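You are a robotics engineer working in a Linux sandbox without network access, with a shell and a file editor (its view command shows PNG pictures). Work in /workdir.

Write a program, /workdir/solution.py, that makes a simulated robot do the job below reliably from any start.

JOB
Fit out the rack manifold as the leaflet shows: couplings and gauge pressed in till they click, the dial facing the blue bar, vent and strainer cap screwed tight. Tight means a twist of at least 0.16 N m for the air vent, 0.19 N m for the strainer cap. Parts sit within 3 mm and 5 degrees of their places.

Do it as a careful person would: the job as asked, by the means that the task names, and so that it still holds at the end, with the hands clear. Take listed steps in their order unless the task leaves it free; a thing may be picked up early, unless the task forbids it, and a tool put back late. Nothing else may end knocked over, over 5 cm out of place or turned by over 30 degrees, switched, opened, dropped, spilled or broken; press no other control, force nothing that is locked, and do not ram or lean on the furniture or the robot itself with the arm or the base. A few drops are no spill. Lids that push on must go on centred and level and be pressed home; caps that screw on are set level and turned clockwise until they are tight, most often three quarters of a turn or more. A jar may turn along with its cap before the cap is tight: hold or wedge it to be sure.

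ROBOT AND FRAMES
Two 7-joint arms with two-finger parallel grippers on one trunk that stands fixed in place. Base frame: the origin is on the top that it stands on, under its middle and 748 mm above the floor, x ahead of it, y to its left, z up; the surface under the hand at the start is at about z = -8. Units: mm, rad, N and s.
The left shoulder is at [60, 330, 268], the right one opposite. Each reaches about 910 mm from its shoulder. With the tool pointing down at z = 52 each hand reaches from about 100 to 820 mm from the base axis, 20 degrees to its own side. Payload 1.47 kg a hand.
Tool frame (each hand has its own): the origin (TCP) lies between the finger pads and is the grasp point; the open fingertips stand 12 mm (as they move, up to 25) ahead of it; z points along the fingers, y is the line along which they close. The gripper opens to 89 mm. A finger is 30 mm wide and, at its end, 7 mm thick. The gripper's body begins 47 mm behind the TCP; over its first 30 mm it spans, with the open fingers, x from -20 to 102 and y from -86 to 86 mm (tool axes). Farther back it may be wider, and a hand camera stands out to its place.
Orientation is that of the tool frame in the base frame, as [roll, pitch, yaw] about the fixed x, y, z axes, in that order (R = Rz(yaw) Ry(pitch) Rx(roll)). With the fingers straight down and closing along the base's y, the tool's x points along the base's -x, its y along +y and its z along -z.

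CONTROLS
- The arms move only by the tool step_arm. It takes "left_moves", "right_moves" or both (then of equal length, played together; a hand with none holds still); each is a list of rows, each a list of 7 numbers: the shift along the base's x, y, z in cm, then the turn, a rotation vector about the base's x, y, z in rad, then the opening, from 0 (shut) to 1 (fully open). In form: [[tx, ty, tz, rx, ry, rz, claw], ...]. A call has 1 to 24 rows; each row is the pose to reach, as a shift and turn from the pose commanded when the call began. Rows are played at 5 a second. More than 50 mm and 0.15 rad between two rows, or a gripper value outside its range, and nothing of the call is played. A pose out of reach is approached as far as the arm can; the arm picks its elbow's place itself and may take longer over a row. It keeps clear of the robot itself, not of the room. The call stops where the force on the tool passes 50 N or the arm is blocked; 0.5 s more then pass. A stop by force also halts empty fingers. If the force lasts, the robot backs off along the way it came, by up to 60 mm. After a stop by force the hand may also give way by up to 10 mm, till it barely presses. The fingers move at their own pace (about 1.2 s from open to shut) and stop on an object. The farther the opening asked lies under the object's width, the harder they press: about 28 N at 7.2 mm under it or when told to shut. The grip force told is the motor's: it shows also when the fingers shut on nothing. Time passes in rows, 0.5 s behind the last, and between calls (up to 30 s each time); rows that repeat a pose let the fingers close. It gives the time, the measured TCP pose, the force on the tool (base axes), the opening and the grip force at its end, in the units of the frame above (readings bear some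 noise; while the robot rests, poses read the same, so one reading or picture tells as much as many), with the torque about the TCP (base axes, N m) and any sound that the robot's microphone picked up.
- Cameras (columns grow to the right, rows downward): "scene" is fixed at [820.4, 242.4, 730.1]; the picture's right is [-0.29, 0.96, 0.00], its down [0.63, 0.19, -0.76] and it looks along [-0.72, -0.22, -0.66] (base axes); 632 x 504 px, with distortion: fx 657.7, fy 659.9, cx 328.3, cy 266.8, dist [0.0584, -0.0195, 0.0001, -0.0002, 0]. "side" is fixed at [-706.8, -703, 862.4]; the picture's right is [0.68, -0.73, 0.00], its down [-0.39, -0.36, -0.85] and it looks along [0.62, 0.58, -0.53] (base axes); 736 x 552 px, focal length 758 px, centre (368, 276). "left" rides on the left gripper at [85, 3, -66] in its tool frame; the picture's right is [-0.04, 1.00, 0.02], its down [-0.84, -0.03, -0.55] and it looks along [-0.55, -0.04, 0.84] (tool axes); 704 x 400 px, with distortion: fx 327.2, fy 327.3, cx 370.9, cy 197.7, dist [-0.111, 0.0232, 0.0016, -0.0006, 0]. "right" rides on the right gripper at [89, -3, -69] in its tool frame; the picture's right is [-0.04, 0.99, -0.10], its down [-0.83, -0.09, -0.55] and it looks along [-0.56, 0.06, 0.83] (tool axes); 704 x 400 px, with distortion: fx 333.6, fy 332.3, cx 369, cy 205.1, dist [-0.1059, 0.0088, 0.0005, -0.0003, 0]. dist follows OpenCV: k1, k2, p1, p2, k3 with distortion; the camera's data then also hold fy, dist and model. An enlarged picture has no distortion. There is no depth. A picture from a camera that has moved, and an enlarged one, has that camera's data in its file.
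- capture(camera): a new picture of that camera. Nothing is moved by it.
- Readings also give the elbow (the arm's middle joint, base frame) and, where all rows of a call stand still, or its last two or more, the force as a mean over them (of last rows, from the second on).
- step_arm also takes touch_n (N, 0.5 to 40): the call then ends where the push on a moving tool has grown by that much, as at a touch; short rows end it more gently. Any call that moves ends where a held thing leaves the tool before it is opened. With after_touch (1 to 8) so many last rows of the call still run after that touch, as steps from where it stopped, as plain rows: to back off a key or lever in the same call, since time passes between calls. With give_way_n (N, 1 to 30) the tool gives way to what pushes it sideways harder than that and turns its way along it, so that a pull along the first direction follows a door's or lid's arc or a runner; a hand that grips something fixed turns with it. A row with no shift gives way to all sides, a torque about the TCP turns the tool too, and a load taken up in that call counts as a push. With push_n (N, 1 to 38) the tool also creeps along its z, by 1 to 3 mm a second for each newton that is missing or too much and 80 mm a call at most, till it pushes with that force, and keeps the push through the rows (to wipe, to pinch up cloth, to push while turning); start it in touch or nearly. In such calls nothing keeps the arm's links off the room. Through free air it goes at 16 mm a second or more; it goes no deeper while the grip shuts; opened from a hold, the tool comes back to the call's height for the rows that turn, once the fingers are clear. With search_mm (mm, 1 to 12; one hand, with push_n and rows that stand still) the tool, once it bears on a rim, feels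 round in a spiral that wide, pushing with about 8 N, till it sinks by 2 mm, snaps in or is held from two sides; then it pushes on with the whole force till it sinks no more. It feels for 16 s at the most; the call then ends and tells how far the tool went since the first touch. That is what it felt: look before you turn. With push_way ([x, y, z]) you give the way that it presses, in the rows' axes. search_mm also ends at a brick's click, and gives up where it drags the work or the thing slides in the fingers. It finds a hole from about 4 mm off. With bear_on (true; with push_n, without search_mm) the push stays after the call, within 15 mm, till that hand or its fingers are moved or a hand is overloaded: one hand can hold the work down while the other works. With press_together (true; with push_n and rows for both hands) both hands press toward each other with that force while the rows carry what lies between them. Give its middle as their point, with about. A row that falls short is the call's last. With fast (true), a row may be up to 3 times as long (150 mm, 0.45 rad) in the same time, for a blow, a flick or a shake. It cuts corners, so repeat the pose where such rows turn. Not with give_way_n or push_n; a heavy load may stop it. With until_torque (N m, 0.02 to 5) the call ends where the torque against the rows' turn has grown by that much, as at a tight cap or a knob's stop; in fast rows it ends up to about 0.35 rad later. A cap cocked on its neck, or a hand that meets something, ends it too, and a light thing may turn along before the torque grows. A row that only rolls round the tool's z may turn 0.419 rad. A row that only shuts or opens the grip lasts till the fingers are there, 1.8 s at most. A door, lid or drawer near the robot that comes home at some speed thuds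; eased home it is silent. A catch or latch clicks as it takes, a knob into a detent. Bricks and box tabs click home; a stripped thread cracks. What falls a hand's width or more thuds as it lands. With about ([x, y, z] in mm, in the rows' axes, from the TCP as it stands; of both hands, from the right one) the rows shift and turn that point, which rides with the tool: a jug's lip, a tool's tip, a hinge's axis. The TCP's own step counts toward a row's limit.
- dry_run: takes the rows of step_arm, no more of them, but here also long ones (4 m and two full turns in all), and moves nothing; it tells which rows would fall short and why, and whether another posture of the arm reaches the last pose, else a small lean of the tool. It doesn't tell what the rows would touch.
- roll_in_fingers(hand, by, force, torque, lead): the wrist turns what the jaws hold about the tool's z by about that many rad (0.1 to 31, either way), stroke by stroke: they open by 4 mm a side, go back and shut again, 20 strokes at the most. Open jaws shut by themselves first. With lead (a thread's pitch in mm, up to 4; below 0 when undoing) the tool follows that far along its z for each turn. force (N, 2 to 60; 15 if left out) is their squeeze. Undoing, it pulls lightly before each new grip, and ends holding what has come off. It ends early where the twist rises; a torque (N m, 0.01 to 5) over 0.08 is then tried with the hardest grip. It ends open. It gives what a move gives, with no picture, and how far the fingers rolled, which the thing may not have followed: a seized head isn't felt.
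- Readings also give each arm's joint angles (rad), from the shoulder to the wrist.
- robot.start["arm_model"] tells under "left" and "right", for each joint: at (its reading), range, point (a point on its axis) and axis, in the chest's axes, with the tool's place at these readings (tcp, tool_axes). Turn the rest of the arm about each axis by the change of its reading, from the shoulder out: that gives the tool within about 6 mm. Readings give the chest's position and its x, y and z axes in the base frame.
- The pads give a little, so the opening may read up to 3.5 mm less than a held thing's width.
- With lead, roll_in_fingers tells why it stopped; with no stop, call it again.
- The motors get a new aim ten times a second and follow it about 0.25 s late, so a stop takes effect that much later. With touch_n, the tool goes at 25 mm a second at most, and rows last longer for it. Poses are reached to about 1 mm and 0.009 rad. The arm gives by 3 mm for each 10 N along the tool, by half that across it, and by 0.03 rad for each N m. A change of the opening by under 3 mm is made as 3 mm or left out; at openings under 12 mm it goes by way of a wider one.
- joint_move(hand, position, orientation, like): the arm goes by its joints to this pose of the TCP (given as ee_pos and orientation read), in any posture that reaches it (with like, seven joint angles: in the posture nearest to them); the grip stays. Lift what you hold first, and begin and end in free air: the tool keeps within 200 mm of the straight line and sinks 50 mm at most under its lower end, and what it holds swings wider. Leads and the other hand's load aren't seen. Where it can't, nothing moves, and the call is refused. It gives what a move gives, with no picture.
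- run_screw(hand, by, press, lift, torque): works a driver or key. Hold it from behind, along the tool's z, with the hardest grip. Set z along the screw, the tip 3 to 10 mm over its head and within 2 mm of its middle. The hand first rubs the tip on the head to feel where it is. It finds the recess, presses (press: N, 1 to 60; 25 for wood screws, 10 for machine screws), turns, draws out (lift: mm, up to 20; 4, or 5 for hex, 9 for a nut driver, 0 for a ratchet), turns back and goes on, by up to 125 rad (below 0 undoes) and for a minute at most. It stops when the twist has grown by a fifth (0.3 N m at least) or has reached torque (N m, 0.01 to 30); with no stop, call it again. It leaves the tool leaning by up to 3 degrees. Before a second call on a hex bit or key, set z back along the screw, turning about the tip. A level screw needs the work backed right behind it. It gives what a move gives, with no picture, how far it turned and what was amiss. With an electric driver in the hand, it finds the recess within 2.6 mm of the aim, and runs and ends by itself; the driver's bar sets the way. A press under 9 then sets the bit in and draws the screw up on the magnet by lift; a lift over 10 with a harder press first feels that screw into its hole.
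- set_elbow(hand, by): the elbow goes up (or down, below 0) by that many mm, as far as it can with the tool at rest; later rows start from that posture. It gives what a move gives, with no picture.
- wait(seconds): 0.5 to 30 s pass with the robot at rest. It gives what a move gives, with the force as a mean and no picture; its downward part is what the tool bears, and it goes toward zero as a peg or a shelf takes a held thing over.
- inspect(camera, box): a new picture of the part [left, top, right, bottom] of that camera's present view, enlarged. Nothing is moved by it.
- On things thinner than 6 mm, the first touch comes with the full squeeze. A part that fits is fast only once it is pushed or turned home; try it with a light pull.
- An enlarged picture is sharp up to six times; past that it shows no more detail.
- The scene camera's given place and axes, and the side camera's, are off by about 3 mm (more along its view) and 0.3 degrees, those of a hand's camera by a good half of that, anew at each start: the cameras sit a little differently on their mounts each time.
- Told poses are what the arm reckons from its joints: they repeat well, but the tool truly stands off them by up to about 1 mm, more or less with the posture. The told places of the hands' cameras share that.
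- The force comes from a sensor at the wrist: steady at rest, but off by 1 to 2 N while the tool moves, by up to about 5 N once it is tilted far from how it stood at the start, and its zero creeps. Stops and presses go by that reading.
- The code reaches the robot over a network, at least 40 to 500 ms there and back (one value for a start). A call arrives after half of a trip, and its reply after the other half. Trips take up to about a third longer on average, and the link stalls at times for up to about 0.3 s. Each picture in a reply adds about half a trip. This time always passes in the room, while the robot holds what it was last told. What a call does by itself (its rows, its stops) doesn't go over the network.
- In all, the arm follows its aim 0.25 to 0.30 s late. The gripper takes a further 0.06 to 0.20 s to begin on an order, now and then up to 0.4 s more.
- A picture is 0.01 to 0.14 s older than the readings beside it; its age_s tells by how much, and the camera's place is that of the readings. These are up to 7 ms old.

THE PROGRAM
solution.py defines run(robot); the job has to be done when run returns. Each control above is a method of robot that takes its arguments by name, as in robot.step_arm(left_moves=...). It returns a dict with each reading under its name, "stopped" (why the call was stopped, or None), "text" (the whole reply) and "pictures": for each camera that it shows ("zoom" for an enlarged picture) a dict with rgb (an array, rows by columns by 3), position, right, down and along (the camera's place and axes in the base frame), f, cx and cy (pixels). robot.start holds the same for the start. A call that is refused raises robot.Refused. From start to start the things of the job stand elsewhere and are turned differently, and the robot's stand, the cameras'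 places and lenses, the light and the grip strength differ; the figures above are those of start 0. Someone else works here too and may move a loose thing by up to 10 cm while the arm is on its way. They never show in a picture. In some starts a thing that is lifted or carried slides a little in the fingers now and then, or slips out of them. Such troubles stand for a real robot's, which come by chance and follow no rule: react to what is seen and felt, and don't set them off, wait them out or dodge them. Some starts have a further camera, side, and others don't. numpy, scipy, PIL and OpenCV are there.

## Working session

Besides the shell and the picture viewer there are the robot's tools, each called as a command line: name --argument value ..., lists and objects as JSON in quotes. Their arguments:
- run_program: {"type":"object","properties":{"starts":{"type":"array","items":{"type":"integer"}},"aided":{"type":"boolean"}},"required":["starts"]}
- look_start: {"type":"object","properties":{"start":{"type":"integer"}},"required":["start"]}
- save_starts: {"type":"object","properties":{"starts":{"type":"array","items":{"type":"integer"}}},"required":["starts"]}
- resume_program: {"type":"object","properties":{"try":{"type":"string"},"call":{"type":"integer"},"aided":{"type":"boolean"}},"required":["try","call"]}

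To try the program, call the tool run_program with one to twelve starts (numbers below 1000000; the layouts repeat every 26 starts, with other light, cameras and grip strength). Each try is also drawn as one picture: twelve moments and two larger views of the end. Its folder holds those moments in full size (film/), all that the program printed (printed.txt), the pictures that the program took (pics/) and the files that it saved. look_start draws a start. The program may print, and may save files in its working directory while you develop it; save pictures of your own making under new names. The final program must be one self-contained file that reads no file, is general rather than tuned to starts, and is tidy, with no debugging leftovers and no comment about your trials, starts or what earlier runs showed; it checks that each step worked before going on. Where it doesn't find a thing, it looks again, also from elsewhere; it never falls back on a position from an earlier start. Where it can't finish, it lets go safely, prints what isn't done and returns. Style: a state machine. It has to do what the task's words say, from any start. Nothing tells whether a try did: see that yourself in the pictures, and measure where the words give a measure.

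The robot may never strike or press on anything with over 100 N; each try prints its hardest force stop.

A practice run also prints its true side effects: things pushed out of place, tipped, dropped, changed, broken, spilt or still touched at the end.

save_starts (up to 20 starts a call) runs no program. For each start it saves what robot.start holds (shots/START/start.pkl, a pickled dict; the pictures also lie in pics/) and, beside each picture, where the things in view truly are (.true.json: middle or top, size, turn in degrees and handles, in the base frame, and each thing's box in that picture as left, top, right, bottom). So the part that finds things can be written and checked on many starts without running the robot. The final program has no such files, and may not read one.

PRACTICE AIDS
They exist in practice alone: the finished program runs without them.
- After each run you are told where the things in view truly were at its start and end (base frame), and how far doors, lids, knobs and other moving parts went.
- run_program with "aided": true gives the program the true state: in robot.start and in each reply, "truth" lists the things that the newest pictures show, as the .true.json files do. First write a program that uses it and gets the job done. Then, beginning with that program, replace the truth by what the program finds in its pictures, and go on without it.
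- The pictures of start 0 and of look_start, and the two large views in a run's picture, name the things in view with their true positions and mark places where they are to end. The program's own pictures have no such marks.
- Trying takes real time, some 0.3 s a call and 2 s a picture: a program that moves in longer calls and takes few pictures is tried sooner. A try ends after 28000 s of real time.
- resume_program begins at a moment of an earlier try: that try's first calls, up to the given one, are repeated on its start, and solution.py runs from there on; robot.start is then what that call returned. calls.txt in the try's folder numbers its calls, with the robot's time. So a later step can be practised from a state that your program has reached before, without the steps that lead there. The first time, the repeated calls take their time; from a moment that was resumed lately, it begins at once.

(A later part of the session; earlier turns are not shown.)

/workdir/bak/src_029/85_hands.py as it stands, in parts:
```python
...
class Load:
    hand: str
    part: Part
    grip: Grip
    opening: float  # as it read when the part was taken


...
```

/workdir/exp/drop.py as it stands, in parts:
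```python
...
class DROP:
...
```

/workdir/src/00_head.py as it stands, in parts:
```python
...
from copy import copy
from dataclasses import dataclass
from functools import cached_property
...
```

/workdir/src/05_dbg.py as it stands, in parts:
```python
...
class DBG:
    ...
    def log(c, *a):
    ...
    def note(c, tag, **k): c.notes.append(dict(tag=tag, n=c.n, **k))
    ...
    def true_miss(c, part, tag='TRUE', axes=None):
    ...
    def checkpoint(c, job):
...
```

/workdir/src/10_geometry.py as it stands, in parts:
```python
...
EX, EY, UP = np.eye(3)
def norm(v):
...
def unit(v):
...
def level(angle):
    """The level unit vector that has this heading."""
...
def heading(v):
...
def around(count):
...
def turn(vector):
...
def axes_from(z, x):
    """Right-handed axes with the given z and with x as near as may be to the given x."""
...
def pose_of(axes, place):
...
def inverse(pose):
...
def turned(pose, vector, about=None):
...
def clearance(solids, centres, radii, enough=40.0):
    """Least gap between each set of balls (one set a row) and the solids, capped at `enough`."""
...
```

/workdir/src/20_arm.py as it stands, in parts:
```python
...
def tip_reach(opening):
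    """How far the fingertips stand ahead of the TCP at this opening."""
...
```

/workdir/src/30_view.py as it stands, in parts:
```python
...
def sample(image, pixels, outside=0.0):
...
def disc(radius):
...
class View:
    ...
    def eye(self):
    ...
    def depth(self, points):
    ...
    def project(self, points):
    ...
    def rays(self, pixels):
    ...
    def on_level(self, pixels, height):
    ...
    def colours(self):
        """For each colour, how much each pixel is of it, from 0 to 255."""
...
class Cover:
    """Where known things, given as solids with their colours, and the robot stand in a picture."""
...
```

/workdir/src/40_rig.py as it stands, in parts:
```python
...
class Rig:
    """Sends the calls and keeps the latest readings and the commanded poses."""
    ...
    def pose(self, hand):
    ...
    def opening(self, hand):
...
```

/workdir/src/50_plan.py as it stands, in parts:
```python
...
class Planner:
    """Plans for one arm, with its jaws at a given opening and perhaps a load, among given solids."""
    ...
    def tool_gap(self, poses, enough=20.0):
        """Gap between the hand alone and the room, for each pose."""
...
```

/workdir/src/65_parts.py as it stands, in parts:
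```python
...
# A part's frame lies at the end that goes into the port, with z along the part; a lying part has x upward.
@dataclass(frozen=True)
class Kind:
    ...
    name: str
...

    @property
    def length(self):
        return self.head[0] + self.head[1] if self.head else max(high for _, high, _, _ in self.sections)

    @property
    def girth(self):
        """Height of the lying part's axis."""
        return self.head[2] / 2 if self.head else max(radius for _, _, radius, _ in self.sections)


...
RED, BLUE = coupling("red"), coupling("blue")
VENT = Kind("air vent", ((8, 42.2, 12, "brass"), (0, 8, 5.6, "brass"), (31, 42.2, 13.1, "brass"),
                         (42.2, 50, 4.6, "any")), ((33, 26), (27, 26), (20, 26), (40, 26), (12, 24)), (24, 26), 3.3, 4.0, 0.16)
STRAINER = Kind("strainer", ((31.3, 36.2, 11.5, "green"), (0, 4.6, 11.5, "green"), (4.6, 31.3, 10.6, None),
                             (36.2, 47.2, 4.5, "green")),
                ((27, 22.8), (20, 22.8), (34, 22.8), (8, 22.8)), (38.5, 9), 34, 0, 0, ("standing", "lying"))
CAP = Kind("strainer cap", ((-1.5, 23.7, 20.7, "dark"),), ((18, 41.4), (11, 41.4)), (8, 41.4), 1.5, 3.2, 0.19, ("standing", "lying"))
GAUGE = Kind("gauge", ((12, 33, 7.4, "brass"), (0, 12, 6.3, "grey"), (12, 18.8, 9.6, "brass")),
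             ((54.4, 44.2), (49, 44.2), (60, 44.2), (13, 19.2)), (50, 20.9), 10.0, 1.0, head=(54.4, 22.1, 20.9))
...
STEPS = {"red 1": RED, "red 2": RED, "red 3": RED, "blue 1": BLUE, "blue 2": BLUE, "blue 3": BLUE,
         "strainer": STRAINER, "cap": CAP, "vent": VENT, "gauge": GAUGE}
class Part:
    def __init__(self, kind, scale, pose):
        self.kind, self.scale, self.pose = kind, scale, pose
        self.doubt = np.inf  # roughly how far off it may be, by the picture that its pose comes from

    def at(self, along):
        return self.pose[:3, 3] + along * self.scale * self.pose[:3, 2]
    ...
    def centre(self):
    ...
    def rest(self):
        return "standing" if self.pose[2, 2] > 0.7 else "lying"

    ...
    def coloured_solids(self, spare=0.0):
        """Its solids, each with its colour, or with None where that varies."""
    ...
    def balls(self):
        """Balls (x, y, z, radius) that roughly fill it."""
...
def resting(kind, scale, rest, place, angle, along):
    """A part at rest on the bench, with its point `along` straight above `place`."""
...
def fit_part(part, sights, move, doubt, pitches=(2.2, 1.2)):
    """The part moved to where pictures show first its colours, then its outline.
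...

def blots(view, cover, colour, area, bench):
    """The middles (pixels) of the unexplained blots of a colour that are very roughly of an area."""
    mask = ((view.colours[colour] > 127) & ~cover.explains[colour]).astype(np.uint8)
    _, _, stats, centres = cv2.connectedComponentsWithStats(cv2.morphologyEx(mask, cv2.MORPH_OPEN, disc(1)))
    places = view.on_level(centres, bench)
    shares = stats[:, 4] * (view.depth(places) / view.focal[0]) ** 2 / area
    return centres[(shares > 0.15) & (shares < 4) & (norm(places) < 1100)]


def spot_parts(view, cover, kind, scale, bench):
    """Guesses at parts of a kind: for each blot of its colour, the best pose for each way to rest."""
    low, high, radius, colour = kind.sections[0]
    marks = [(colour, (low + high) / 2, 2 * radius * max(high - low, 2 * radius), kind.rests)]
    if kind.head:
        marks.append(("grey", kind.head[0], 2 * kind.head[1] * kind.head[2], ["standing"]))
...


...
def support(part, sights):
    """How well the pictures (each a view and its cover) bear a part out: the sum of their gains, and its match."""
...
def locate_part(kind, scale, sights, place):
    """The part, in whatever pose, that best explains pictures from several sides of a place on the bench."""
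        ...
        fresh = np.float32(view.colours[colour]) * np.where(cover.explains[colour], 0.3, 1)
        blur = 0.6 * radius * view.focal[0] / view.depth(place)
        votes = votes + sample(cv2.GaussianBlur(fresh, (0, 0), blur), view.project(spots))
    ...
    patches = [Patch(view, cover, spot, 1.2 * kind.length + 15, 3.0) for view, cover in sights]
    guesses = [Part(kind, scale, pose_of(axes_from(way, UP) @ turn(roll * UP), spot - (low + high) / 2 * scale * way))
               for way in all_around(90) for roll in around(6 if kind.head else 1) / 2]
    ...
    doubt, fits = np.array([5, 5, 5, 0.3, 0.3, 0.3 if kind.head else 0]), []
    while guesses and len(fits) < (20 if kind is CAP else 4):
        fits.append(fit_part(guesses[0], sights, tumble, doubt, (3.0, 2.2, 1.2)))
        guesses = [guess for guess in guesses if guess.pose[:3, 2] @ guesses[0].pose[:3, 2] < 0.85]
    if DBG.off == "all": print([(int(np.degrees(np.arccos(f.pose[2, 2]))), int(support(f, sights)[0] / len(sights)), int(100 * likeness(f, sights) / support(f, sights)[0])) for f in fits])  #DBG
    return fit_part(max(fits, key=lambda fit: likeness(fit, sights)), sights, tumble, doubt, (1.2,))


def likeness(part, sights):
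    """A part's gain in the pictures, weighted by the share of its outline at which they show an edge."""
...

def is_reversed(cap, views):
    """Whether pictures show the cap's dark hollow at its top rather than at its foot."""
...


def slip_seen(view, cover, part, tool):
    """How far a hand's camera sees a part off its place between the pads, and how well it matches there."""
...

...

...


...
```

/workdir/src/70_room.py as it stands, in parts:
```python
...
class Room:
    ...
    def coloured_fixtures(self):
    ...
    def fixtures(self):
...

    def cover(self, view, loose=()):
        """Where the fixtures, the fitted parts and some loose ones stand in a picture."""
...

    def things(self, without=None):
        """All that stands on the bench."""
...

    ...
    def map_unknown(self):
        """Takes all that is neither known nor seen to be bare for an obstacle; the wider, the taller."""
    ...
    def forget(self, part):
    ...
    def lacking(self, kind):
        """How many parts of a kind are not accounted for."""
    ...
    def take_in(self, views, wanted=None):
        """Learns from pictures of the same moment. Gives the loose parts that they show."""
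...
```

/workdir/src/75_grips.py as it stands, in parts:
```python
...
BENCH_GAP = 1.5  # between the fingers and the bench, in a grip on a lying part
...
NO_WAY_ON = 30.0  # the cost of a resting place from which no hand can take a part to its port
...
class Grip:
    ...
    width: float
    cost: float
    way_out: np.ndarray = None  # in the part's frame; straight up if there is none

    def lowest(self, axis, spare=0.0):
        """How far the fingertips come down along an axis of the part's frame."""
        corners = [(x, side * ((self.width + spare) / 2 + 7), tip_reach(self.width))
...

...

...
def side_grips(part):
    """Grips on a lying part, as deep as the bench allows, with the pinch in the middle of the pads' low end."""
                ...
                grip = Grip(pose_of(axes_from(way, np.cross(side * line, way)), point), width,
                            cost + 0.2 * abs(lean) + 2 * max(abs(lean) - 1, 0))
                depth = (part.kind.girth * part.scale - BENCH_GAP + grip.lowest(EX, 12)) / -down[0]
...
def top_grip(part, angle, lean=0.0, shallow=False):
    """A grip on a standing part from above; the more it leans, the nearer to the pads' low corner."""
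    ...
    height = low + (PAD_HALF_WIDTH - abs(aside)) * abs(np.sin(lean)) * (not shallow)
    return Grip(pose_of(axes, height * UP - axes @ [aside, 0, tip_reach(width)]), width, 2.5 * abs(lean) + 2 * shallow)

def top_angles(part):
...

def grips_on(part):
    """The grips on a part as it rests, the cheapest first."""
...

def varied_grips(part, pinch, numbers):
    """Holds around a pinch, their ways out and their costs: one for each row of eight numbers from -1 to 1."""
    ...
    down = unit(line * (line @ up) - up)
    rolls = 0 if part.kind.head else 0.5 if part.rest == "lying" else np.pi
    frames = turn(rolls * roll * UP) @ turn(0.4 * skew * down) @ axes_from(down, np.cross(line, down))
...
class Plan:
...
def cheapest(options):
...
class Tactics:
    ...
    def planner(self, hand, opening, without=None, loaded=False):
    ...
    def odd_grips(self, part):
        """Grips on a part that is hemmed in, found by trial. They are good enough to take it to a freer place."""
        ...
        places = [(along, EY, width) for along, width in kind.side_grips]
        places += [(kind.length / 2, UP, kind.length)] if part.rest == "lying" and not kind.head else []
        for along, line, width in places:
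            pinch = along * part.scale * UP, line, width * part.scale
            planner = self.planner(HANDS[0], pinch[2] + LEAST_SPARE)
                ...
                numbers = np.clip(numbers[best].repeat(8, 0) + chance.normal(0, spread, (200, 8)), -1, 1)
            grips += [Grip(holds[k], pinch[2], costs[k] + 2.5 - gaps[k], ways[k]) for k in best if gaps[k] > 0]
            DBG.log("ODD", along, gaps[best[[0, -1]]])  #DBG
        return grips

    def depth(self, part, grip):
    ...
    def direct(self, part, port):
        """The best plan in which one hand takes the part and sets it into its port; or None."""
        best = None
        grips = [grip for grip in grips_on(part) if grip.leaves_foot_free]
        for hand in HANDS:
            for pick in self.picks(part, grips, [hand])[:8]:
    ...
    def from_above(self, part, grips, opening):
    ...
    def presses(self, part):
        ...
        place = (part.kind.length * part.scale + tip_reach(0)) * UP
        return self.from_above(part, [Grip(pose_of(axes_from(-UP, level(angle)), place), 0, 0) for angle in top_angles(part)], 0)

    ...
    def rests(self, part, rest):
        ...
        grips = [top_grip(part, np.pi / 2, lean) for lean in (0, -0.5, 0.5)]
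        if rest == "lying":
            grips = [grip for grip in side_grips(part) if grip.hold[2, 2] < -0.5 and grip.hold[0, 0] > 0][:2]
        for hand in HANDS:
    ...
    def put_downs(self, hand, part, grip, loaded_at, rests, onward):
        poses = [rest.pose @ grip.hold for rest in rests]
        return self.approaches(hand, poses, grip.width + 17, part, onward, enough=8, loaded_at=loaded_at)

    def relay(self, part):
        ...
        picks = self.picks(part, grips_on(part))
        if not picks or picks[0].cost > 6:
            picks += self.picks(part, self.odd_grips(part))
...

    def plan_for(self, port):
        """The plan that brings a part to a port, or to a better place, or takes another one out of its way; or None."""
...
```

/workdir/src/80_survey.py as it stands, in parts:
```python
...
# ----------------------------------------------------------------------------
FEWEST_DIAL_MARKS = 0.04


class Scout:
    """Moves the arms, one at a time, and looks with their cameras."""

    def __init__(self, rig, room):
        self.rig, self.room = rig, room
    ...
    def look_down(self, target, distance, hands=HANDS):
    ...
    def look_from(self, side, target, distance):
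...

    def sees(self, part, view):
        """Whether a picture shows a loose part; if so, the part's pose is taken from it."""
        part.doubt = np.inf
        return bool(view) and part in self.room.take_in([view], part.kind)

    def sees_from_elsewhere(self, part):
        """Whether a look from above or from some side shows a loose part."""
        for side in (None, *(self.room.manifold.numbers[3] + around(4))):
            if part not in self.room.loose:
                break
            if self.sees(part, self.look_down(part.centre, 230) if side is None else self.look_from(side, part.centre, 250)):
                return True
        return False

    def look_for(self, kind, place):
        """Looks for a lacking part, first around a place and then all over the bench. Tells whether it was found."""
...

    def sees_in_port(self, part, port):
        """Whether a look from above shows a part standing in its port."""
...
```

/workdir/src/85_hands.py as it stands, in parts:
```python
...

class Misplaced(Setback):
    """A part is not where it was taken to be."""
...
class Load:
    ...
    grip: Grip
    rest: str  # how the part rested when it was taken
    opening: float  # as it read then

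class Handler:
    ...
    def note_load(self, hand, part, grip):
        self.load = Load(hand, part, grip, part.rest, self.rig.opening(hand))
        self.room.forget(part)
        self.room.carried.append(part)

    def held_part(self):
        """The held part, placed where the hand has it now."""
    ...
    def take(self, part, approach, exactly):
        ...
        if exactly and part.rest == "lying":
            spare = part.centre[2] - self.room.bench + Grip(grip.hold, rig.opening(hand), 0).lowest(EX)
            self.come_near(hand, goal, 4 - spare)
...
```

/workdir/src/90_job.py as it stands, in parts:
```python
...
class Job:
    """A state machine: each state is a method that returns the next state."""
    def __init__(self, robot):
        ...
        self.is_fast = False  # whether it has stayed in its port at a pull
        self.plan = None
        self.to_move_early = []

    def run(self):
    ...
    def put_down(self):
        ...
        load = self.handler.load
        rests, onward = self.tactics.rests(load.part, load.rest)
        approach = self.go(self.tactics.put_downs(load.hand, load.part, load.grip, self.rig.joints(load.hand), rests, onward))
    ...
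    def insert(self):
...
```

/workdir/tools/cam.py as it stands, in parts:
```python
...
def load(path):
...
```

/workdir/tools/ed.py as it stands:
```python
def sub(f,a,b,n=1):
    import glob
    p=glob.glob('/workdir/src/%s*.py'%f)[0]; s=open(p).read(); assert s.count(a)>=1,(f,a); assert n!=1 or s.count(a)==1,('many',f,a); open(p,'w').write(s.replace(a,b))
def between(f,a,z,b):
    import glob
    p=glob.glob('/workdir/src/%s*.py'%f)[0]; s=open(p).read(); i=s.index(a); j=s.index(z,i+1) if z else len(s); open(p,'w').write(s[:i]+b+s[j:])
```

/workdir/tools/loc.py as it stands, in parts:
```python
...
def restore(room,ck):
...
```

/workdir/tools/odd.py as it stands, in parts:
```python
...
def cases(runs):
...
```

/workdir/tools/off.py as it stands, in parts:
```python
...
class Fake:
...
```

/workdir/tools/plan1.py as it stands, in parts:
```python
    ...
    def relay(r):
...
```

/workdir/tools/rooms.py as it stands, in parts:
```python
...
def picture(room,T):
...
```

```bash
cd /workdir && python3 - <<'E'
import sys; sys.path.insert(0,'tools')
from ed import *
sub('65','''    while guesses and len(fits) < (20 if kind is CAP else 4):
        fits.append(fit_part(guesses[0], sights, tumble, doubt, (3.0, 2.2, 1.2)))
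        guesses = [guess for guess in guesses if guess.pose[:3, 2] @ guesses[0].pose[:3, 2] < 0.85]
    if DBG.off == "all": print([(int(np.degrees(np.arccos(f.pose[2, 2]))), int(support(f, sights)[0] / len(sights)), int(100 * likeness(f, sights) / support(f, sights)[0])) for f in fits])  #DBG
    return fit_part(max(fits, key=lambda fit: likeness(fit, sights)), sights, tumble, doubt, (1.2,))
''','''    while guesses:
        fits.append(fit_part(guesses[0], sights, tumble, doubt, (3.0, 2.2, 1.2)))
        guesses = [guess for guess in guesses if guess.pose[:3, 2] @ guesses[0].pose[:3, 2] < 0.8]
    part = fit_part(max(fits, key=lambda fit: likeness(fit, sights)), sights, tumble, doubt, (1.2,))
    part.is_askew = True
    return part
''')
between('65','def is_reversed','def slip_seen','''def is_reversed(cap, sights):
    """Whether pictures show the cap's dark hollow at its top rather than at its foot."""
    low, high, radius, _ = cap.kind.sections[0]
    spokes = np.array([share * level(angle) for angle in around(24) for share in (0.25, 0.5, 0.65, 0.75)])
    faces = np.array([cap.at(along) + radius * cap.scale * spokes @ cap.pose[:3, :3].T for along in (low, high)])
    votes = 0.0
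    for view, cover in sights:
        facing, pixels = unit(view.eye - cap.centre) @ cap.pose[:3, 2], view.project(faces)
        if (sample(np.minimum(cover.depth, 1000), pixels) > view.depth(faces))[int(facing > 0)].all():
            light = np.log(sample(view.grey, pixels) + 6)
            darkness = np.percentile(light, 85) - np.percentile(light[int(facing > 0)], 25)
            if DBG.off == "all": print("    ", np.array([facing, darkness]), end="")  #DBG
            votes += facing ** 3 * (darkness - 1.2 + 0.85 * abs(cap.pose[2, 2]))
    return votes > 0


''')
sub('65','''by the picture that its pose comes from
''','''by the picture that its pose comes from
        self.is_askew = False  # whether it rests in none of the plain ways: tilted, overturned or on another thing
''')
sub('65','''        return "standing" if self.pose[2, 2] > 0.7 else "lying"''','''        return "askew" if self.is_askew else "standing" if self.pose[2, 2] > 0.7 else "lying"''')
sub('65','''    @property
    def girth(self):''','''    @property
    def mark(self):
        """What it is spotted by: the colour, the place along it and roughly the area."""
        low, high, radius, colour = self.sections[0]
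        return colour, (low + high) / 2, 2 * radius * max(high - low, 2 * radius)

    @property
    def girth(self):''')
sub('65','''    low, high, radius, colour = kind.sections[0]
    marks = [(colour, (low + high) / 2, 2 * radius * max(high - low, 2 * radius), kind.rests)]
''','''    marks = [(*kind.mark, kind.rests)]
''')
sub('65','''    low, high, radius, colour = kind.sections[0]
    spots = place''','''    colour, along, area = kind.mark
    spots = place''')
sub('65','blur = 0.6 * radius * view','blur = 0.28 * np.sqrt(area) * view')
sub('65','spot - (low + high) / 2 * scale * way','spot - along * scale * way')
between('70','    def cover(self','    def things','''    def cover(self, view, loose=None):
        """Where the fixtures, the fitted parts and some loose ones (else those that are askew) stand in a picture."""
        loose = [part for part in self.loose if part.is_askew] if loose is None else loose
        parts = [item for part in (*self.in_ports.values(), *loose) for item in part.coloured_solids(2)]
        return Cover(view, self.coloured_fixtures() + parts + [(plate, "dark") for plate in self.plates], self.bench)

''')
s=open('src/70_room.py').read()
s+='''
    def traces_of(self, kind, view):
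        """Places on the bench above which a picture shows a kind's colour, where nothing is known to have it."""
        cover = self.cover(view, self.loose)
        pixels = blots(view, cover, kind.mark[0], kind.mark[2], self.bench)
        if not len(pixels):
            return []
        column, row = pixels.round().astype(int).T
        depths = np.minimum(cover.depth[row, column], view.depth(view.on_level(pixels, self.bench))) - kind.girth
        places = (view.eye + view.rays(pixels) * depths[:, None]) * [1, 1, 0] + self.bench * UP
        return list(places[clearance(self.unknown, places[:, None], 0.0) > 10])

    def note_stray(self, kind, place, views):
        """Looks for a lacking part, however it may rest, in pictures from several sides of a place. Gives it, or None."""
        known = list(self.loose)
        part = next((part for part in self.take_in(views, kind) if part.kind is kind and part not in known), None)
        others = [other for other in self.loose if other is not part]
        sights = [(view, self.cover(view, others)) for view in views]
        if len(views) > 2 and not (part and (kind is CAP or norm(part.centre - place) > 80)):
            stray = locate_part(kind, self.manifold.scale, sights, place)
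            (gain, match), balls = support(stray, sights), stray.balls()
            overlap = max(-clearance(self.fixtures(), balls[:, :3], balls[:, 3]), self.bench - min(balls[:, 2] - balls[:, 3]))
            DBG.log("STRAY", kind.name, stray.centre, stray.pose[:3, 2], gain / len(views) / kind.mark[2], match, overlap, part and likeness(stray, sights) / likeness(part, sights), part and norm(np.array([stray.at(a) - part.at(a) for a in (0, kind.length)])))  #DBG
            if gain > 0.3 * len(views) * kind.mark[2] and (match or 0) > 0.7 and overlap < 4:
                differs = not part or max(norm(stray.at(along) - part.at(along)) for along in (0, kind.length)) > 5
                if not part or (differs and likeness(stray, sights) > 1.1 * likeness(part, sights)):
                    part, self.loose = stray, others + [stray]
        if part and kind is CAP:
            if is_reversed(part, sights):
                part.pose = turned(part.pose, np.pi * part.pose[:3, 0], part.at(kind.mark[1]))
            part.is_askew |= bool(part.pose[2, 2] < 0.99)
        return part
'''
open('src/70_room.py','w').write(s)
between('80','    def sees(self','    def sees_from_elsewhere','''    def sees(self, part, view):
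        """Whether a picture shows a loose part; if so, and if it rests plainly, its pose is taken from the picture."""
        if not view:
            return False
        sights = [(view, self.room.cover(view, []))]
        if part.is_askew:
            return (support(part, sights)[1] or 0) > 0.6
        part.doubt = np.inf
        if part not in self.room.take_in([view], part.kind):
            return False
        if part.kind is CAP and (part.rest == "lying" or is_reversed(part, sights)):
            raise Misplaced(f"the {part.kind.name} does not stand on its rim")
        return True

''')
between('80','    def look_for','    def sees_in_port','''    def examine(self, kind, place):
        """Looks from all sides at a place where a lacking part may be. Gives the part, or None."""
        target = place + 30 * UP
        views = [self.look_from(side, target, 230) for side in self.room.manifold.numbers[3] + around(4)]
        views = [view for view in views + [self.look_down(target, 230)] if view]
        return self.room.note_stray(kind, place, views) if views else None

    def look_for(self, kind, place):
        """Looks for a lacking part, first around a place and then all over the bench. Tells whether it was found."""
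        room = self.room
        place, examined = np.r_[place[:2], room.bench], []
        looks = [(place, 330, None), (place, 520, None)]
        looks += [(place, 280, angle) for angle in room.manifold.numbers[3] + around(4)]
        looks += [(room.manifold.at([u, v, 0]), 380, None) for v in (-130, 130) for u in (-420, -140, 140, 420)]
        looks += [(np.array([x, y, room.bench]), 520, None) for y in (-600, 0, 600) for x in (550, 100)]
        for target, distance, side in looks if room.lacking(kind) else ():
            view = self.look_down(target, distance) if side is None else self.look_from(side, target, distance)
            if not view:
                continue
            known = list(room.loose)
            for part in room.take_in([view], kind):
                if part.kind is kind and part not in known:
                    room.forget(part)
                    room.loose += [] if self.examine(kind, np.r_[part.centre[:2], room.bench]) else [part]
                    return True
            for trace in sorted(room.traces_of(kind, view), key=lambda trace: norm(trace - place)):
                if len(examined) < MOST_TRACES and all(norm(trace - earlier) > 45 for earlier in examined):
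                    examined.append(trace)
                    DBG.log("TRACE", trace)  #DBG
                    if self.examine(kind, trace):
                        return True
        return not room.lacking(kind)

''')
sub('80','''                    room.forget(part)
                    room.loose += [] if self.examine(kind, np.r_[part.centre[:2], room.bench]) else [part]
''','''                    room.forget(part)
                    if not self.examine(kind, np.r_[part.centre[:2], room.bench]):
                        room.loose.append(part)
''')
sub('80','FEWEST_DIAL_MARKS = 0.04\n','FEWEST_DIAL_MARKS = 0.04\nMOST_TRACES = 6  # that are examined in one search\n\n\nclass Misplaced(Setback):\n    """A part is not where it was taken to be."""\n')
between('85','class Misplaced','@dataclass','')
# grips
sub('75','''    cost: float
    way_out: np.ndarray = None  # in the part's frame; straight up if there is none
''','''    cost: float
    rest: str  # how the part can be put down from this grip
    way_out: np.ndarray = None  # in the part's frame; straight up if there is none
    roll: float = 0.0  # about the part's axis, from its frame to the one that it has once it is put down
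''')
sub('75','cost + 0.2 * abs(lean) + 2 * max(abs(lean) - 1, 0))','cost + 0.2 * abs(lean) + 2 * max(abs(lean) - 1, 0), "lying")')
sub('75','''    return Grip(pose_of(axes, height * UP - axes @ [aside, 0, tip_reach(width)]), width, 2.5 * abs(lean) + 2 * shallow)''','''    hold = pose_of(axes, height * UP - axes @ [aside, 0, tip_reach(width)])
    return Grip(hold, width, 2.5 * abs(lean) + 2 * shallow, "standing")''')
between('75','def grips_on','def varied_grips','''def top_grips(part):
    return [top_grip(part, angle, lean, shallow) for angle in top_angles(part)
            for lean in (0, -0.2, 0.2, -0.5, 0.5, -0.8, 0.8)
            for shallow in (False, True)[:2 if part.kind in (RED, BLUE) else 1]]


def righting_grips(part):
    """Grips from above on a part that is askew, from which it can be put down in a plain rest."""
    up, grips = part.pose[2, :3], []
    square = [grip for grip in side_grips(part) if abs(grip.hold[0, 1]) < 0.01]
    rolled = [replace(grip, hold=pose_of(turn(roll * UP), 0) @ grip.hold, roll=roll)
              for grip in square for roll in around(2 if part.kind.head else 16)]
    for grip in top_grips(part) + rolled:
        line, way = grip.hold[:3, 1], grip.hold[:3, 2]
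        if abs(line @ up) < 0.65 and way @ up < -0.3:
            cost = grip.cost / 2 + 4 * abs(line @ up) + 2 * (1 + way @ up) + 2 * (grip.rest != part.kind.rests[0])
            grips.append(replace(grip, cost=cost, way_out=unit(up - line * (line @ up))))
    return grips


def grips_on(part):
    """The grips on a part as it rests, the cheapest first."""
    grips = {"lying": side_grips, "standing": top_grips, "askew": righting_grips}[part.rest](part)
    return sorted(grips, key=lambda grip: grip.cost)


''')
sub('00','import dataclass','import dataclass, replace')
sub('75','costs[k] + 2.5 - gaps[k], ways[k]) for k in best if gaps[k] > 0]','costs[k] + 2.5 - gaps[k], part.rest, ways[k])\n                      for k in best if gaps[k] > 0]')
sub('75','''        return self.from_above(part, [Grip(pose_of(axes_from(-UP, level(angle)), place), 0, 0) for angle in top_angles(part)], 0)''','''        holds = [pose_of(axes_from(-UP, level(angle)), place) for angle in top_angles(part)]
        return self.from_above(part, [Grip(hold, 0, 0, "standing") for hold in holds], 0)''')
sub('75','''        grips = [grip for grip in grips_on(part) if grip.leaves_foot_free]
''','''        grips = [] if part.is_askew else [grip for grip in grips_on(part) if grip.leaves_foot_free]
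''')
sub('75','''        poses = [rest.pose @ grip.hold for rest in rests]
''','''        poses = [rest.pose @ pose_of(turn(-grip.roll * UP), 0) @ grip.hold for rest in rests]
''')
between('75','        if not picks or picks[0].cost > 6:','    def plan_for','''        if not part.is_askew and (not picks or picks[0].cost > 6):
            picks += self.picks(part, self.odd_grips(part))
        picks = sorted(picks, key=lambda pick: pick.cost)[:8]
        rests = {rest: self.rests(part, rest) for rest in {pick.grip.rest for pick in picks}}
        best = None
        for pick in picks:
            if not best or best.cost > NO_WAY_ON:
                down = cheapest(self.put_downs(pick.hand, part, pick.grip, pick.posture, *rests[pick.grip.rest]))
                best = cheapest([best, down and Plan(part, pick, None, pick.cost + down.cost)])
        return best

''')
sub('85','''    rest: str  # how the part rested when it was taken
    opening: float  # as it read then''','''    opening: float  # as it read when the part was taken''')
sub('85','Load(hand, part, grip, part.rest, self','Load(hand, part, grip, self')
sub('85','Grip(grip.hold, rig.opening(hand), 0).lowest(EX)','replace(grip, width=rig.opening(hand)).lowest(EX)')
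sub('90','load.part, load.rest)','load.part, load.grip.rest)')
sub('90','''        self.plan = None
        while self.to_move_early''','''        self.plan = None
        self.to_move_early += [part for part in room.loose if part.is_askew and part.kind is STEPS[self.port]]
        while self.to_move_early''')
E
python3 tools/build.py
cat > tools/stray.py <<'E'
from loc import *
sel=[int(a) for a in sys.argv[1:]]
for run,n,vs,room,ck in cases(['037_start192','037_start193','037_start194']):
    if sel and n['n'] not in sel: continue
    restore(room,ck); t=n['truth']; K=KN[t['name']]; c=np.array(t['centre']); T=[x for v in vs for x in v.truth]; DBG.off='print'
    room.loose=[p for p in room.loose if (p.kind is not K or any(norm(p.centre-x['centre'])<8 for x in T)) and norm(p.centre-c)>15]; room.map_unknown()
    room.carried=[Part(k,1,np.eye(4)) for k in KINDS if k is not K for _ in range(room.lacking(k))]
    print('==',run[-3:],n['n'],K.name,t['tilt'],'traces',[[int(norm((x-c)[:2])) for x in room.traces_of(K,v)] for v in vs])
    p=room.note_stray(K,np.r_[c[:2]+[20,-15],room.bench],vs)
    if not p: print('NONE'); continue
    print(p.rest,'err',(p.centre-c).round(1),'tilt %.0f'%np.degrees(np.arccos(np.clip(p.pose[2,2],-1,1))),end=' '); t0=time.time()
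    DBG.off='quiet'; rig=Rig(Fake(int(run[-3:])%26)); pl=Tactics(rig,room).relay(p)
    print('plan',pl and (pl.pick.hand,round(pl.pick.cost,1),round(pl.cost,1),pl.pick.grip.rest,pl.pick.grip.hold[:3,2],pl.pick.pose[2,:3],round(pl.pick.opening)),'%.0fs'%(time.time()-t0)); room.carried=[]
E
python3 tools/stray.py 2>&1 | sed 's/np.float64//g; s/array//g'
```

```text
== 192 65 strainer 63 traces [[3], [136, 130, 6], [4], [134, 130, 5], [3]]
Traceback (most recent call last):
  File "/workdir/tools/stray.py", line 9, in <module>
    p=room.note_stray(K,np.r_[c[:2]+[20,-15],room.bench],vs)
  File "/tmp/lib_9125.py", line 1727, in note_stray
    part = next((part for part in self.take_in(views, kind) if part.kind is kind and part not in known), None)
                                  ~~~~~~~~~~~~^^^^^^^^^^^^^
  File "/tmp/lib_9125.py", line 1707, in take_in
    shown = self.note_parts(sights, wanted)
  File "/tmp/lib_9125.py", line 1676, in note_parts
    guesses += [guess for kind in kinds for guess in spot_parts(view, cover, kind, self.manifold.scale, self.bench)
                                                     ~~~~~~~~~~^^^^^^^^^^^^^^^^^^^^^^^^^^^^^^^^^^^^^^^^^^^^^^^^^^^^
  File "/tmp/lib_9125.py", line 1441, in spot_parts
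    heights = [kind.girth] if rest == "lying" else [along] if kind.head else [along, high]
                                                                                     ^^^^
NameError: name 'high' is not defined
```

```bash
cd /workdir && python3 - <<'E'
import sys; sys.path.insert(0,'tools')
from ed import *
sub('65','''    marks = [(*kind.mark, kind.rests)]
''','''    marks, high = [(*kind.mark, kind.rests)], kind.sections[0][1]
''')
E
python3 tools/build.py; python3 tools/stray.py 2>&1 | sed 's/np.float64//g; s/array//g'
```

```text
== 192 65 strainer 63 traces [[3], [136, 130, 6], [4], [134, 130, 5], [3]]
STRAY strainer [ 474.72 -161.16   13.37] [-0.71 -0.52  0.47] 0.7820565995774492 0.9759235226405423 -7.110859048379097 None None
askew err [-0.3 -0.2 -0.6] tilt 62 plan ('left', (3.7), (9.1), 'lying', ([-0.82,  0.  , -0.57]), ([-0.13,  0.02, -0.99]), 41) 3s
== 192 161 red coupling 108 traces [[12], [28, 32], [6], [27, 31], [25]]
STRAY red coupling [ 303.75 -107.54   55.52] [ 0.92  0.12 -0.36] 0.8582426709128554 0.9460538185329316 -2.388872338749339 None None
askew err [-1.3 -0.5 -0.5] tilt 111 plan ('left', (3.5), (7.0), 'lying', ([-0.94,  0.  ,  0.34]), ([ 0.02, -0.03, -1.  ]), 40) 2s
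== 192 233 gauge 72 traces [[19], [15], [28], [24], [12]]
STRAY gauge [ 305.98 -355.04   13.03] [0.75 0.56 0.36] 3.056367817397229 1.1123874182124456 -3.093755418966099 4.271395386541095 [ 7.64 26.98]
askew err [-1.  2.  1.] tilt 69 plan None 0s
== 192 282 strainer cap 180 traces [[122, 198, 0], [1, 190], [1, 177], [2], [2]]
askew err [-0.9 -0.7 -2.8] tilt 180 plan None 0s
== 192 312 strainer cap 90 traces [[0], [3], [2], [3, 108, 160], [1, 145]]
askew err [-0.8  0.5 -0.7] tilt 90 plan ('left', (2.7), (6.4), 'lying', ([-0.98, -0.22,  0.  ]), ([ 0.22,  0.  , -0.98]), 42) 3s
== 192 462 strainer cap 90 traces [[0], [2, 164], [2], [2], [1, 142]]
askew err [-0.7  1.   0.3] tilt 90 plan ('left', (2.8), (5.8), 'lying', ([-1.,  0.,  0.]), ([ 0.,  0., -1.]), 61) 3s
== 192 494 strainer cap 0 traces [[0], [2, 256, 218, 127, 247, 118, 206], [2], [3]]
standing err [-0.4 -0.3 -1.2] tilt 0 plan ('left', (1.3), (3.4), 'standing', ([-0.18,  0.08, -0.98]), ([-0.2 ,  0.  , -0.98]), 61) 1s
== 193 89 strainer cap 90 traces [[1], [4], [2], [2], [4]]
askew err [ 0.4 -0.5 -0.3] tilt 90 plan ('right', (1.9), (8.3), 'standing', ([-0.72,  0.  , -0.7 ]), ([ 0.7 ,  0.  , -0.72]), 60) 3s
== 193 142 strainer cap 90 traces [[1], [4], [2], [3], [4]]
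askew err [ 0.3 -0.9 -0.3] tilt 90 plan ('right', (1.9), (8.3), 'standing', ([-0.72,  0.  , -0.7 ]), ([ 0.7 ,  0.  , -0.72]), 60) 3s
== 193 225 gauge 44 traces [[20], [10], [22], [], [16]]
STRAY gauge [ 345.   -421.27   32.87] [0.17 0.68 0.71] 1.6661523393141038 0.9570395190776612 -1.7332478953858264 5.598506947088459 [41.22 25.28]
askew err [ 1.  -1.3  0.9] tilt 44 plan ('right', (1.0), (5.8), 'lying', ([-0.82,  0.14, -0.56]), ([-0.23,  0.03, -0.97]), 63) 2s
== 193 281 strainer cap 90 traces [[0], [3], [2], [2], [3]]
askew err [-0.6 -0.1  0.7] tilt 90 plan ('right', (1.9), (8.2), 'standing', ([-0.72,  0.  , -0.7 ]), ([ 0.7 ,  0.  , -0.72]), 60) 3s
== 194 80 blue coupling 180 traces [[], [2], [2], [3], [3]]
STRAY blue coupling [156.41 125.72  20.19] [ 0.01  0.01 -1.  ] 0.8731098885991067 0.9748124861096878 -0.9460678607756492 None None
askew err [-0.6 -0.3 -0.8] tilt 180 plan ('right', (2.3), (7.4), 'lying', ([-0.41,  0.17,  0.9 ]), ([-0.43, -0.  , -0.9 ]), 30) 2s
== 194 110 strainer cap 0 traces [[156, 137, 115, 99, 96, 0], [186, 183, 212, 170, 3, 134, 103, 100, 113], [189, 211, 3, 171, 134, 94, 95], [148, 4, 109, 120, 102], [129, 101, 115, 5, 156, 187, 150, 189]]
standing err [-0.4  0.3 -0.2] tilt 0 plan ('left', (0.1), (2.7), 'standing', ([ 0.,  0., -1.]), ([ 0.,  0., -1.]), 60) 2s
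== 194 191 gauge 72 traces [[94, 18], [85, 12], [15], [27], [23]]
STRAY gauge [ 263.13 -441.71   11.46] [-0.59  0.73  0.35] 3.0233477174653647 1.0975759786155022 -2.0555481671121463 2.2212483663321634 [ 7.19 22.39]
askew err [-0.9 -0.7  0.5] tilt 69 plan None 0s
== 194 244 strainer cap 178 traces [[76, 31, 12, 15, 58], [49, 37, 70, 22, 25, 20, 44, 69, 88], [13, 110, 46, 53, 97, 52], [43, 5, 71, 104, 34, 51, 100], [83, 11, 96, 64]]
STRAY strainer cap [ 331.21 -158.5    50.91] [ 0.04 -0.03 -1.  ] 0.6400242884383327 0.9526354230931574 0.6727646365504416 None None
askew err [ 0.2  0.5 -3.1] tilt 177 plan ('left', (6.7), (11.5), 'lying', ([0.  , 0.82, 0.57]), ([ 0.8 , -0.03, -0.6 ]), 60) 1s
== 194 457 air vent 90 traces [[1], [1], [3, 206], [2, 206], [2]]
STRAY air vent [ 382.97 -284.66   52.58] [ 0.72  0.69 -0.04] 0.7777470330237358 0.970603930851126 -1.8135904358299921 None None
askew err [ 1.   0.3 -1.4] tilt 92 plan ('left', (0.9), (4.5), 'lying', ([-1.  ,  0.04,  0.  ]), ([ 0.05,  0.04, -1.  ]), 68) 3s
== 194 525 red coupling 106 traces [[16], [10], [16], [23], [16, 101]]
STRAY red coupling [318.71  42.59  11.55] [ 0.07 -0.93 -0.36] 1.017436784250799 0.8775803922296375 -0.5893119683867596 None None
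askew err [-0.3 -0.4 -0.4] tilt 111 plan ('left', (0.4), (3.8), 'lying', ([-0.87, -0.36,  0.34]), ([-0.02,  0.05, -1.  ]), 39) 3s
```

```bash
cd /workdir && python3 - <<'E'
import sys; sys.path.insert(0,'tools')
from ed import *
between('65','def blots','def spot_parts','''def blots(view, cover, colour, area, bench):
    """The middles (pixels) of the unexplained blots of a colour that are very roughly of an area."""
    mask = ((view.colours[colour] > 127) & ~cover.explains[colour]).astype(np.uint8)
    # Holes and shadows are dark too, but narrow.
    radius, least = (int(7 * view.focal[0] / (view.eye[2] - bench)), 0.4) if colour == "dark" else (1, 0.15)
    _, _, stats, centres = cv2.connectedComponentsWithStats(cv2.morphologyEx(mask, cv2.MORPH_OPEN, disc(radius)))
    places = view.on_level(centres, bench)
    shares = stats[:, 4] * (view.depth(places) / view.focal[0]) ** 2 / area
    return centres[(shares > least) & (shares < 4) & (norm(places) < 1100)]


''')
sub('65','((18, 41.4), (11, 41.4)), (8, 41.4)','((11, 41.4), (5, 41.4), (0, 41.4)), (8, 41.4)')
sub('75','''            cost = grip.cost / 2 + 4 * abs(line @ up) + 2 * (1 + way @ up) + 2 * (grip.rest != part.kind.rests[0])
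''','''            cost = grip.cost / 2 + 4 * abs(line @ up) + 2 * (1 + way @ up) + 4 * (grip.rest != part.kind.rests[0])
''')
sub('75','''        if rest == "lying":
            grips =''','''        if rest == "lying" and part.kind is CAP:
            grips = [top_grip(part, 0, 0.8), top_grip(part, np.pi, -0.8)]
        elif rest == "lying":
            grips =''')
E
python3 tools/build.py
cat >> tools/stray.py <<'E'
    if not pl:
        G=grips_on(p); P=np.array([p.pose@x.hold for x in G]); T_=Tactics(rig,room); print(len(G),[(x.kind.name,x.centre) for x in room.loose if norm(x.centre-p.centre)<60])
        for w in {x.width for x in G}: 
            k=[x.width==w for x in G]; print(w,T_.planner('left',w+8,p).tool_gap(P[k]).max(), Planner(rig,'left',room.things(p),w+8).tool_gap(P[k]).max())
E
python3 tools/stray.py 233 282 312 110 244 2>&1 | sed 's/np.float64//g; s/array//g'
```

```text
== 192 233 gauge 72 traces [[19], [15], [28], [24], [12]]
STRAY gauge [ 305.98 -355.04   13.03] [0.75 0.56 0.36] 3.056367817397229 1.1123874182124456 -3.093755418966099 4.271395386541095 [ 7.64 26.98]
askew err [-1.  2.  1.] tilt 69 plan None 0s
24 [('gauge', ([ 305.98, -355.04,   13.03]))]
22.299750847877732 -9.351333391693842 -9.351333391693842
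47.16023863522468 -8.642095550359716 4.603495127904861
== 192 282 strainer cap 180 traces [[122, 0], [4], [0], [1], [2]]
askew err [-0.8 -0.7 -2.8] tilt 180 plan ('left', (6.7), (13.7), 'lying', ([0.  , 0.57, 0.82]), ([-0.57, -0.  , -0.82]), 61) 2s
== 192 312 strainer cap 90 traces [[0], [3], [2], [3, 108], [1]]
askew err [-0.8  0.3 -0.7] tilt 90 plan ('right', (3.3), (8.1), 'standing', ([-0.72,  0.  , -0.7 ]), ([ 0.7 ,  0.  , -0.72]), 61) 3s
== 194 110 strainer cap 0 traces [[115, 0], [3, 100], [3], [4, 120], [5, 188]]
standing err [-0.4  0.3 -0.2] tilt 0 plan ('left', (0.1), (2.7), 'standing', ([ 0.,  0., -1.]), ([ 0.,  0., -1.]), 60) 3s
== 194 244 strainer cap 178 traces [[50, 58], [70, 24], [11, 46], [43, 6], [10]]
STRAY strainer cap [ 331.21 -158.5    50.91] [ 0.04 -0.03 -1.  ] 0.6400242884383327 0.9526354230931574 0.6727646365504416 None None
askew err [ 0.2  0.5 -3.1] tilt 177 plan ('left', (5.8), (12.9), 'lying', ([0.  , 0.82, 0.57]), ([ 0.8 , -0.03, -0.6 ]), 60) 2s
```

```bash
cd /workdir && python3 - <<'E'
import sys; sys.path.insert(0,'tools')
from ed import *
sub('75','''    roll: float = 0.0  # about the part's axis, from its frame to the one that it has once it is put down
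''','''    release: np.ndarray = None  # the tool's pose in the frame of the part at that rest, where it differs from the hold
''')
sub('75','@ grip.hold, roll=roll)','@ grip.hold, release=grip.hold)')
sub('75','''        poses = [rest.pose @ pose_of(turn(-grip.roll * UP), 0) @ grip.hold for rest in rests]
''','''        poses = [rest.pose @ (grip.hold if grip.release is None else grip.release) for rest in rests]
''')
sub('75','0.5 if part.rest == "lying" else np.pi','0.5 if abs(up[2]) < 0.9 else np.pi')
sub('75','''        places += [(kind.length / 2, UP, kind.length)] if part.rest == "lying" and not kind.head else []
        for along, line, width in places:
''','''        places += [(kind.head[0], EX, kind.head[2]) if kind.head else (kind.length / 2, UP, kind.length)]
        for along, line, width in places:
            if abs(line @ part.pose[2, :3]) > 0.65:
                continue
''')
sub('75','''            DBG.log("ODD", along, gaps[best[[0, -1]]])  #DBG
        return grips
''','''            DBG.log("ODD", along, gaps[best[[0, -1]]])  #DBG
        return [unturned(part, grip) for grip in grips if grip.way_out @ part.pose[2, :3] > 0.25] if part.is_askew else grips
''')
sub('75','''def grips_on(part):''','''def unturned(part, grip):
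    """The grip, for a part that is askew and is set on the bench with the same tilt, to settle by itself."""
    balls, tool = part.balls(), part.pose @ grip.hold
    lowest = min(min(balls[:, 2] - balls[:, 3]) - 2, replace(grip, hold=tool).lowest(UP, 17) - BENCH_GAP)
    rest = resting(part.kind, part.scale, "lying", np.r_[part.centre[:2], lowest], heading(part.pose[:3, 2]),
                   part.kind.length / 2)
    return replace(grip, rest="lying", release=inverse(rest.pose) @ tool, cost=grip.cost + 5)


def grips_on(part):''')
sub('75','''        if not part.is_askew and (not picks or picks[0].cost > 6):''','''        if not picks or picks[0].cost > 6:''')
E
python3 tools/build.py; python3 tools/stray.py 233 191 282 2>&1 | sed 's/np.float64//g; s/array//g'
```

```text
== 192 233 gauge 72 traces [[19], [15], [28], [24], [12]]
STRAY gauge [ 305.98 -355.04   13.03] [0.75 0.56 0.36] 3.056367817397229 1.1123874182124456 -3.093755418966099 4.271395386541095 [ 7.64 26.98]
askew err [-1.  2.  1.] tilt 69 plan ('right', (14.9), (19.7), 'lying', ([-0.01,  1.  , -0.06]), ([ 0.3 , -0.01, -0.95]), 30) 2s
== 192 282 strainer cap 180 traces [[122, 0], [4], [0], [1], [2]]
askew err [-0.8 -0.7 -2.8] tilt 180 plan ('left', (6.7), (13.7), 'lying', ([0.  , 0.57, 0.82]), ([-0.57, -0.  , -0.82]), 61) 2s
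== 194 191 gauge 72 traces [[94, 18], [85, 12], [15], [27], [23]]
STRAY gauge [ 263.13 -441.71   11.46] [-0.59  0.73  0.35] 3.0233477174653647 1.0975759786155022 -2.0555481671121463 2.2212483663321634 [ 7.19 22.39]
askew err [-0.9 -0.7  0.5] tilt 69 plan ('right', (8.3), (13.7), 'lying', ([ 0.  ,  0.97, -0.23]), ([ 0.13,  0.03, -0.99]), 38) 2s
```

```bash
cd /workdir && cat >> tools/stray.py <<'E'
    if os.environ.get('G'):
        T_=Tactics(rig,room)
        for x in grips_on(p):
            if x.rest=='standing': P=(p.pose@x.hold)[None]; print(round(x.cost,1),P[0,:3,2],P[0,:3,3],x.way_out,T_.planner('left',x.width+8,p).tool_gap(P),[round(Planner(rig,'left',[s],x.width+8).tool_gap(P)[0]) for s in room.unknown], len(T_.picks(p,[x])))
E
sed -i '1i import os' tools/stray.py; G=1 python3 tools/stray.py 191 2>&1 | sed 's/np.float64//g; s/array//g'
```

```text
== 194 191 gauge 72 traces [[94, 18], [85, 12], [15], [27], [23]]
STRAY gauge [ 263.13 -441.71   11.46] [-0.59  0.73  0.35] 3.0233477174653647 1.0975759786155022 -2.0555481671121463 2.2212483663321634 [ 7.19 22.39]
askew err [-0.9 -0.7  0.5] tilt 69 plan ('right', (8.3), (13.7), 'lying', ([ 0.  ,  0.97, -0.23]), ([ 0.13,  0.03, -0.99]), 38) 2s
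5.2 [ 0.42 -0.5  -0.76] [ 239.32 -412.5    28.96] [-0.   -0.94  0.35] [7.75] [20, 20] 0
5.2 [ 0.42 -0.5  -0.76] [ 239.32 -412.5    28.96] [-0.   -0.94  0.35] [7.75] [20, 20] 0
5.3 [ 0.27 -0.3  -0.92] [ 241.22 -415.25   35.91] [-0.   -0.94  0.35] [14.59] [20, 20] 0
5.3 [ 0.27 -0.3  -0.92] [ 241.22 -415.25   35.91] [-0.   -0.94  0.35] [14.59] [20, 20] 0
5.3 [ 0.54 -0.65 -0.53] [ 238.91 -411.58   20.82] [-0.   -0.94  0.35] [-32.68] [20, 20] 0
5.3 [ 0.54 -0.65 -0.53] [ 238.91 -411.58   20.82] [-0.   -0.94  0.35] [-15.36] [20, 20] 0
5.4 [ 0.59 -0.73 -0.35] [ 241.45 -414.97   24.44] [-0.   -0.94  0.35] [-51.18] [20, 20] 0
5.4 [ 0.59 -0.73 -0.35] [ 241.45 -414.97   24.44] [-0.   -0.94  0.35] [-19.77] [20, 20] 0
```

```bash
cd /workdir && cat > exp/e31.py <<'E'
def _choose(self):
    DBG.checkpoint(self); room = self.room
    if not hasattr(self, 'count'): self.count = self.tries = 0; DROP.rng = np.random.default_rng(int(room.manifold.numbers[0] * 1000)); DROP.late = .7
    DROP.armed = False
    if self.port:
        K = STEPS[self.port]
        while room.lacking(K): DBG.log('RESULT LOST', K.name); room.carried.append(Part(K, 1, np.eye(4)))
    for part in [p for p in room.loose if p.is_askew and not hasattr(p, 'given_up')]:
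        self.tries += 1; self.part = part; self.plan = self.tactics.relay(part) if self.tries < 6 else None
        DBG.true_miss(part, 'RESULT askew %.0f' % np.degrees(np.arccos(np.clip(part.pose[2, 2], -1, 1))))
        if not self.plan: part.given_up = 1; DBG.log('RESULT GIVEN UP', self.tries); continue
        DBG.log('RESULT plan', self.plan.pick.cost, self.plan.pick.grip.rest, self.plan.pick.grip.hold[:3, 2]); return self.pick
    self.count += 1; self.tries = 0
    parts = [p for p in room.loose if not p.is_askew]
    if self.count > 14 or not parts: return self.finish
    w = np.array([{CAP: 4, VENT: 2, GAUGE: 4, STRAINER: 1.5}.get(p.kind, .7) for p in parts]); part = parts[DROP.rng.choice(len(w), p=w / w.sum())]
    self.port = str(DROP.rng.choice([p for p in STEPS if STEPS[p] is part.kind])); self.part = part; self.attempts[self.port] = 0
    self.plan = self.tactics.direct(part, self.port) or self.tactics.relay(part)
    if not self.plan: DBG.log('RESULT noplan', part.kind.name, part.centre); return self.choose
    DROP.armed = True; DBG.log('RESULT ---- drop', part.kind.name)
    return self.pick
_examine = Scout.examine
def _ex(self, kind, place):
    n0 = DBG.n; p = _examine(self, kind, place); ts = [t for t in DBG.truth if t['name'] == DBG.NAME[kind.name]]
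    if ts: DBG.note('odd', n0=n0, kind=kind.name, truth=min(ts, key=lambda t: norm(t['centre'] - place)), place=place)
    if p: DBG.true_miss(p, 'RESULT examined ' + p.rest)
    else: DBG.log('RESULT nothing at', place)
    return p
Scout.examine = _ex
Job.choose = _choose; Tactics.will_be_hemmed_in = lambda s, p: False
E
python3 tools/build.py exp/drop.py exp/e31.py
```

```text
(no output)
```

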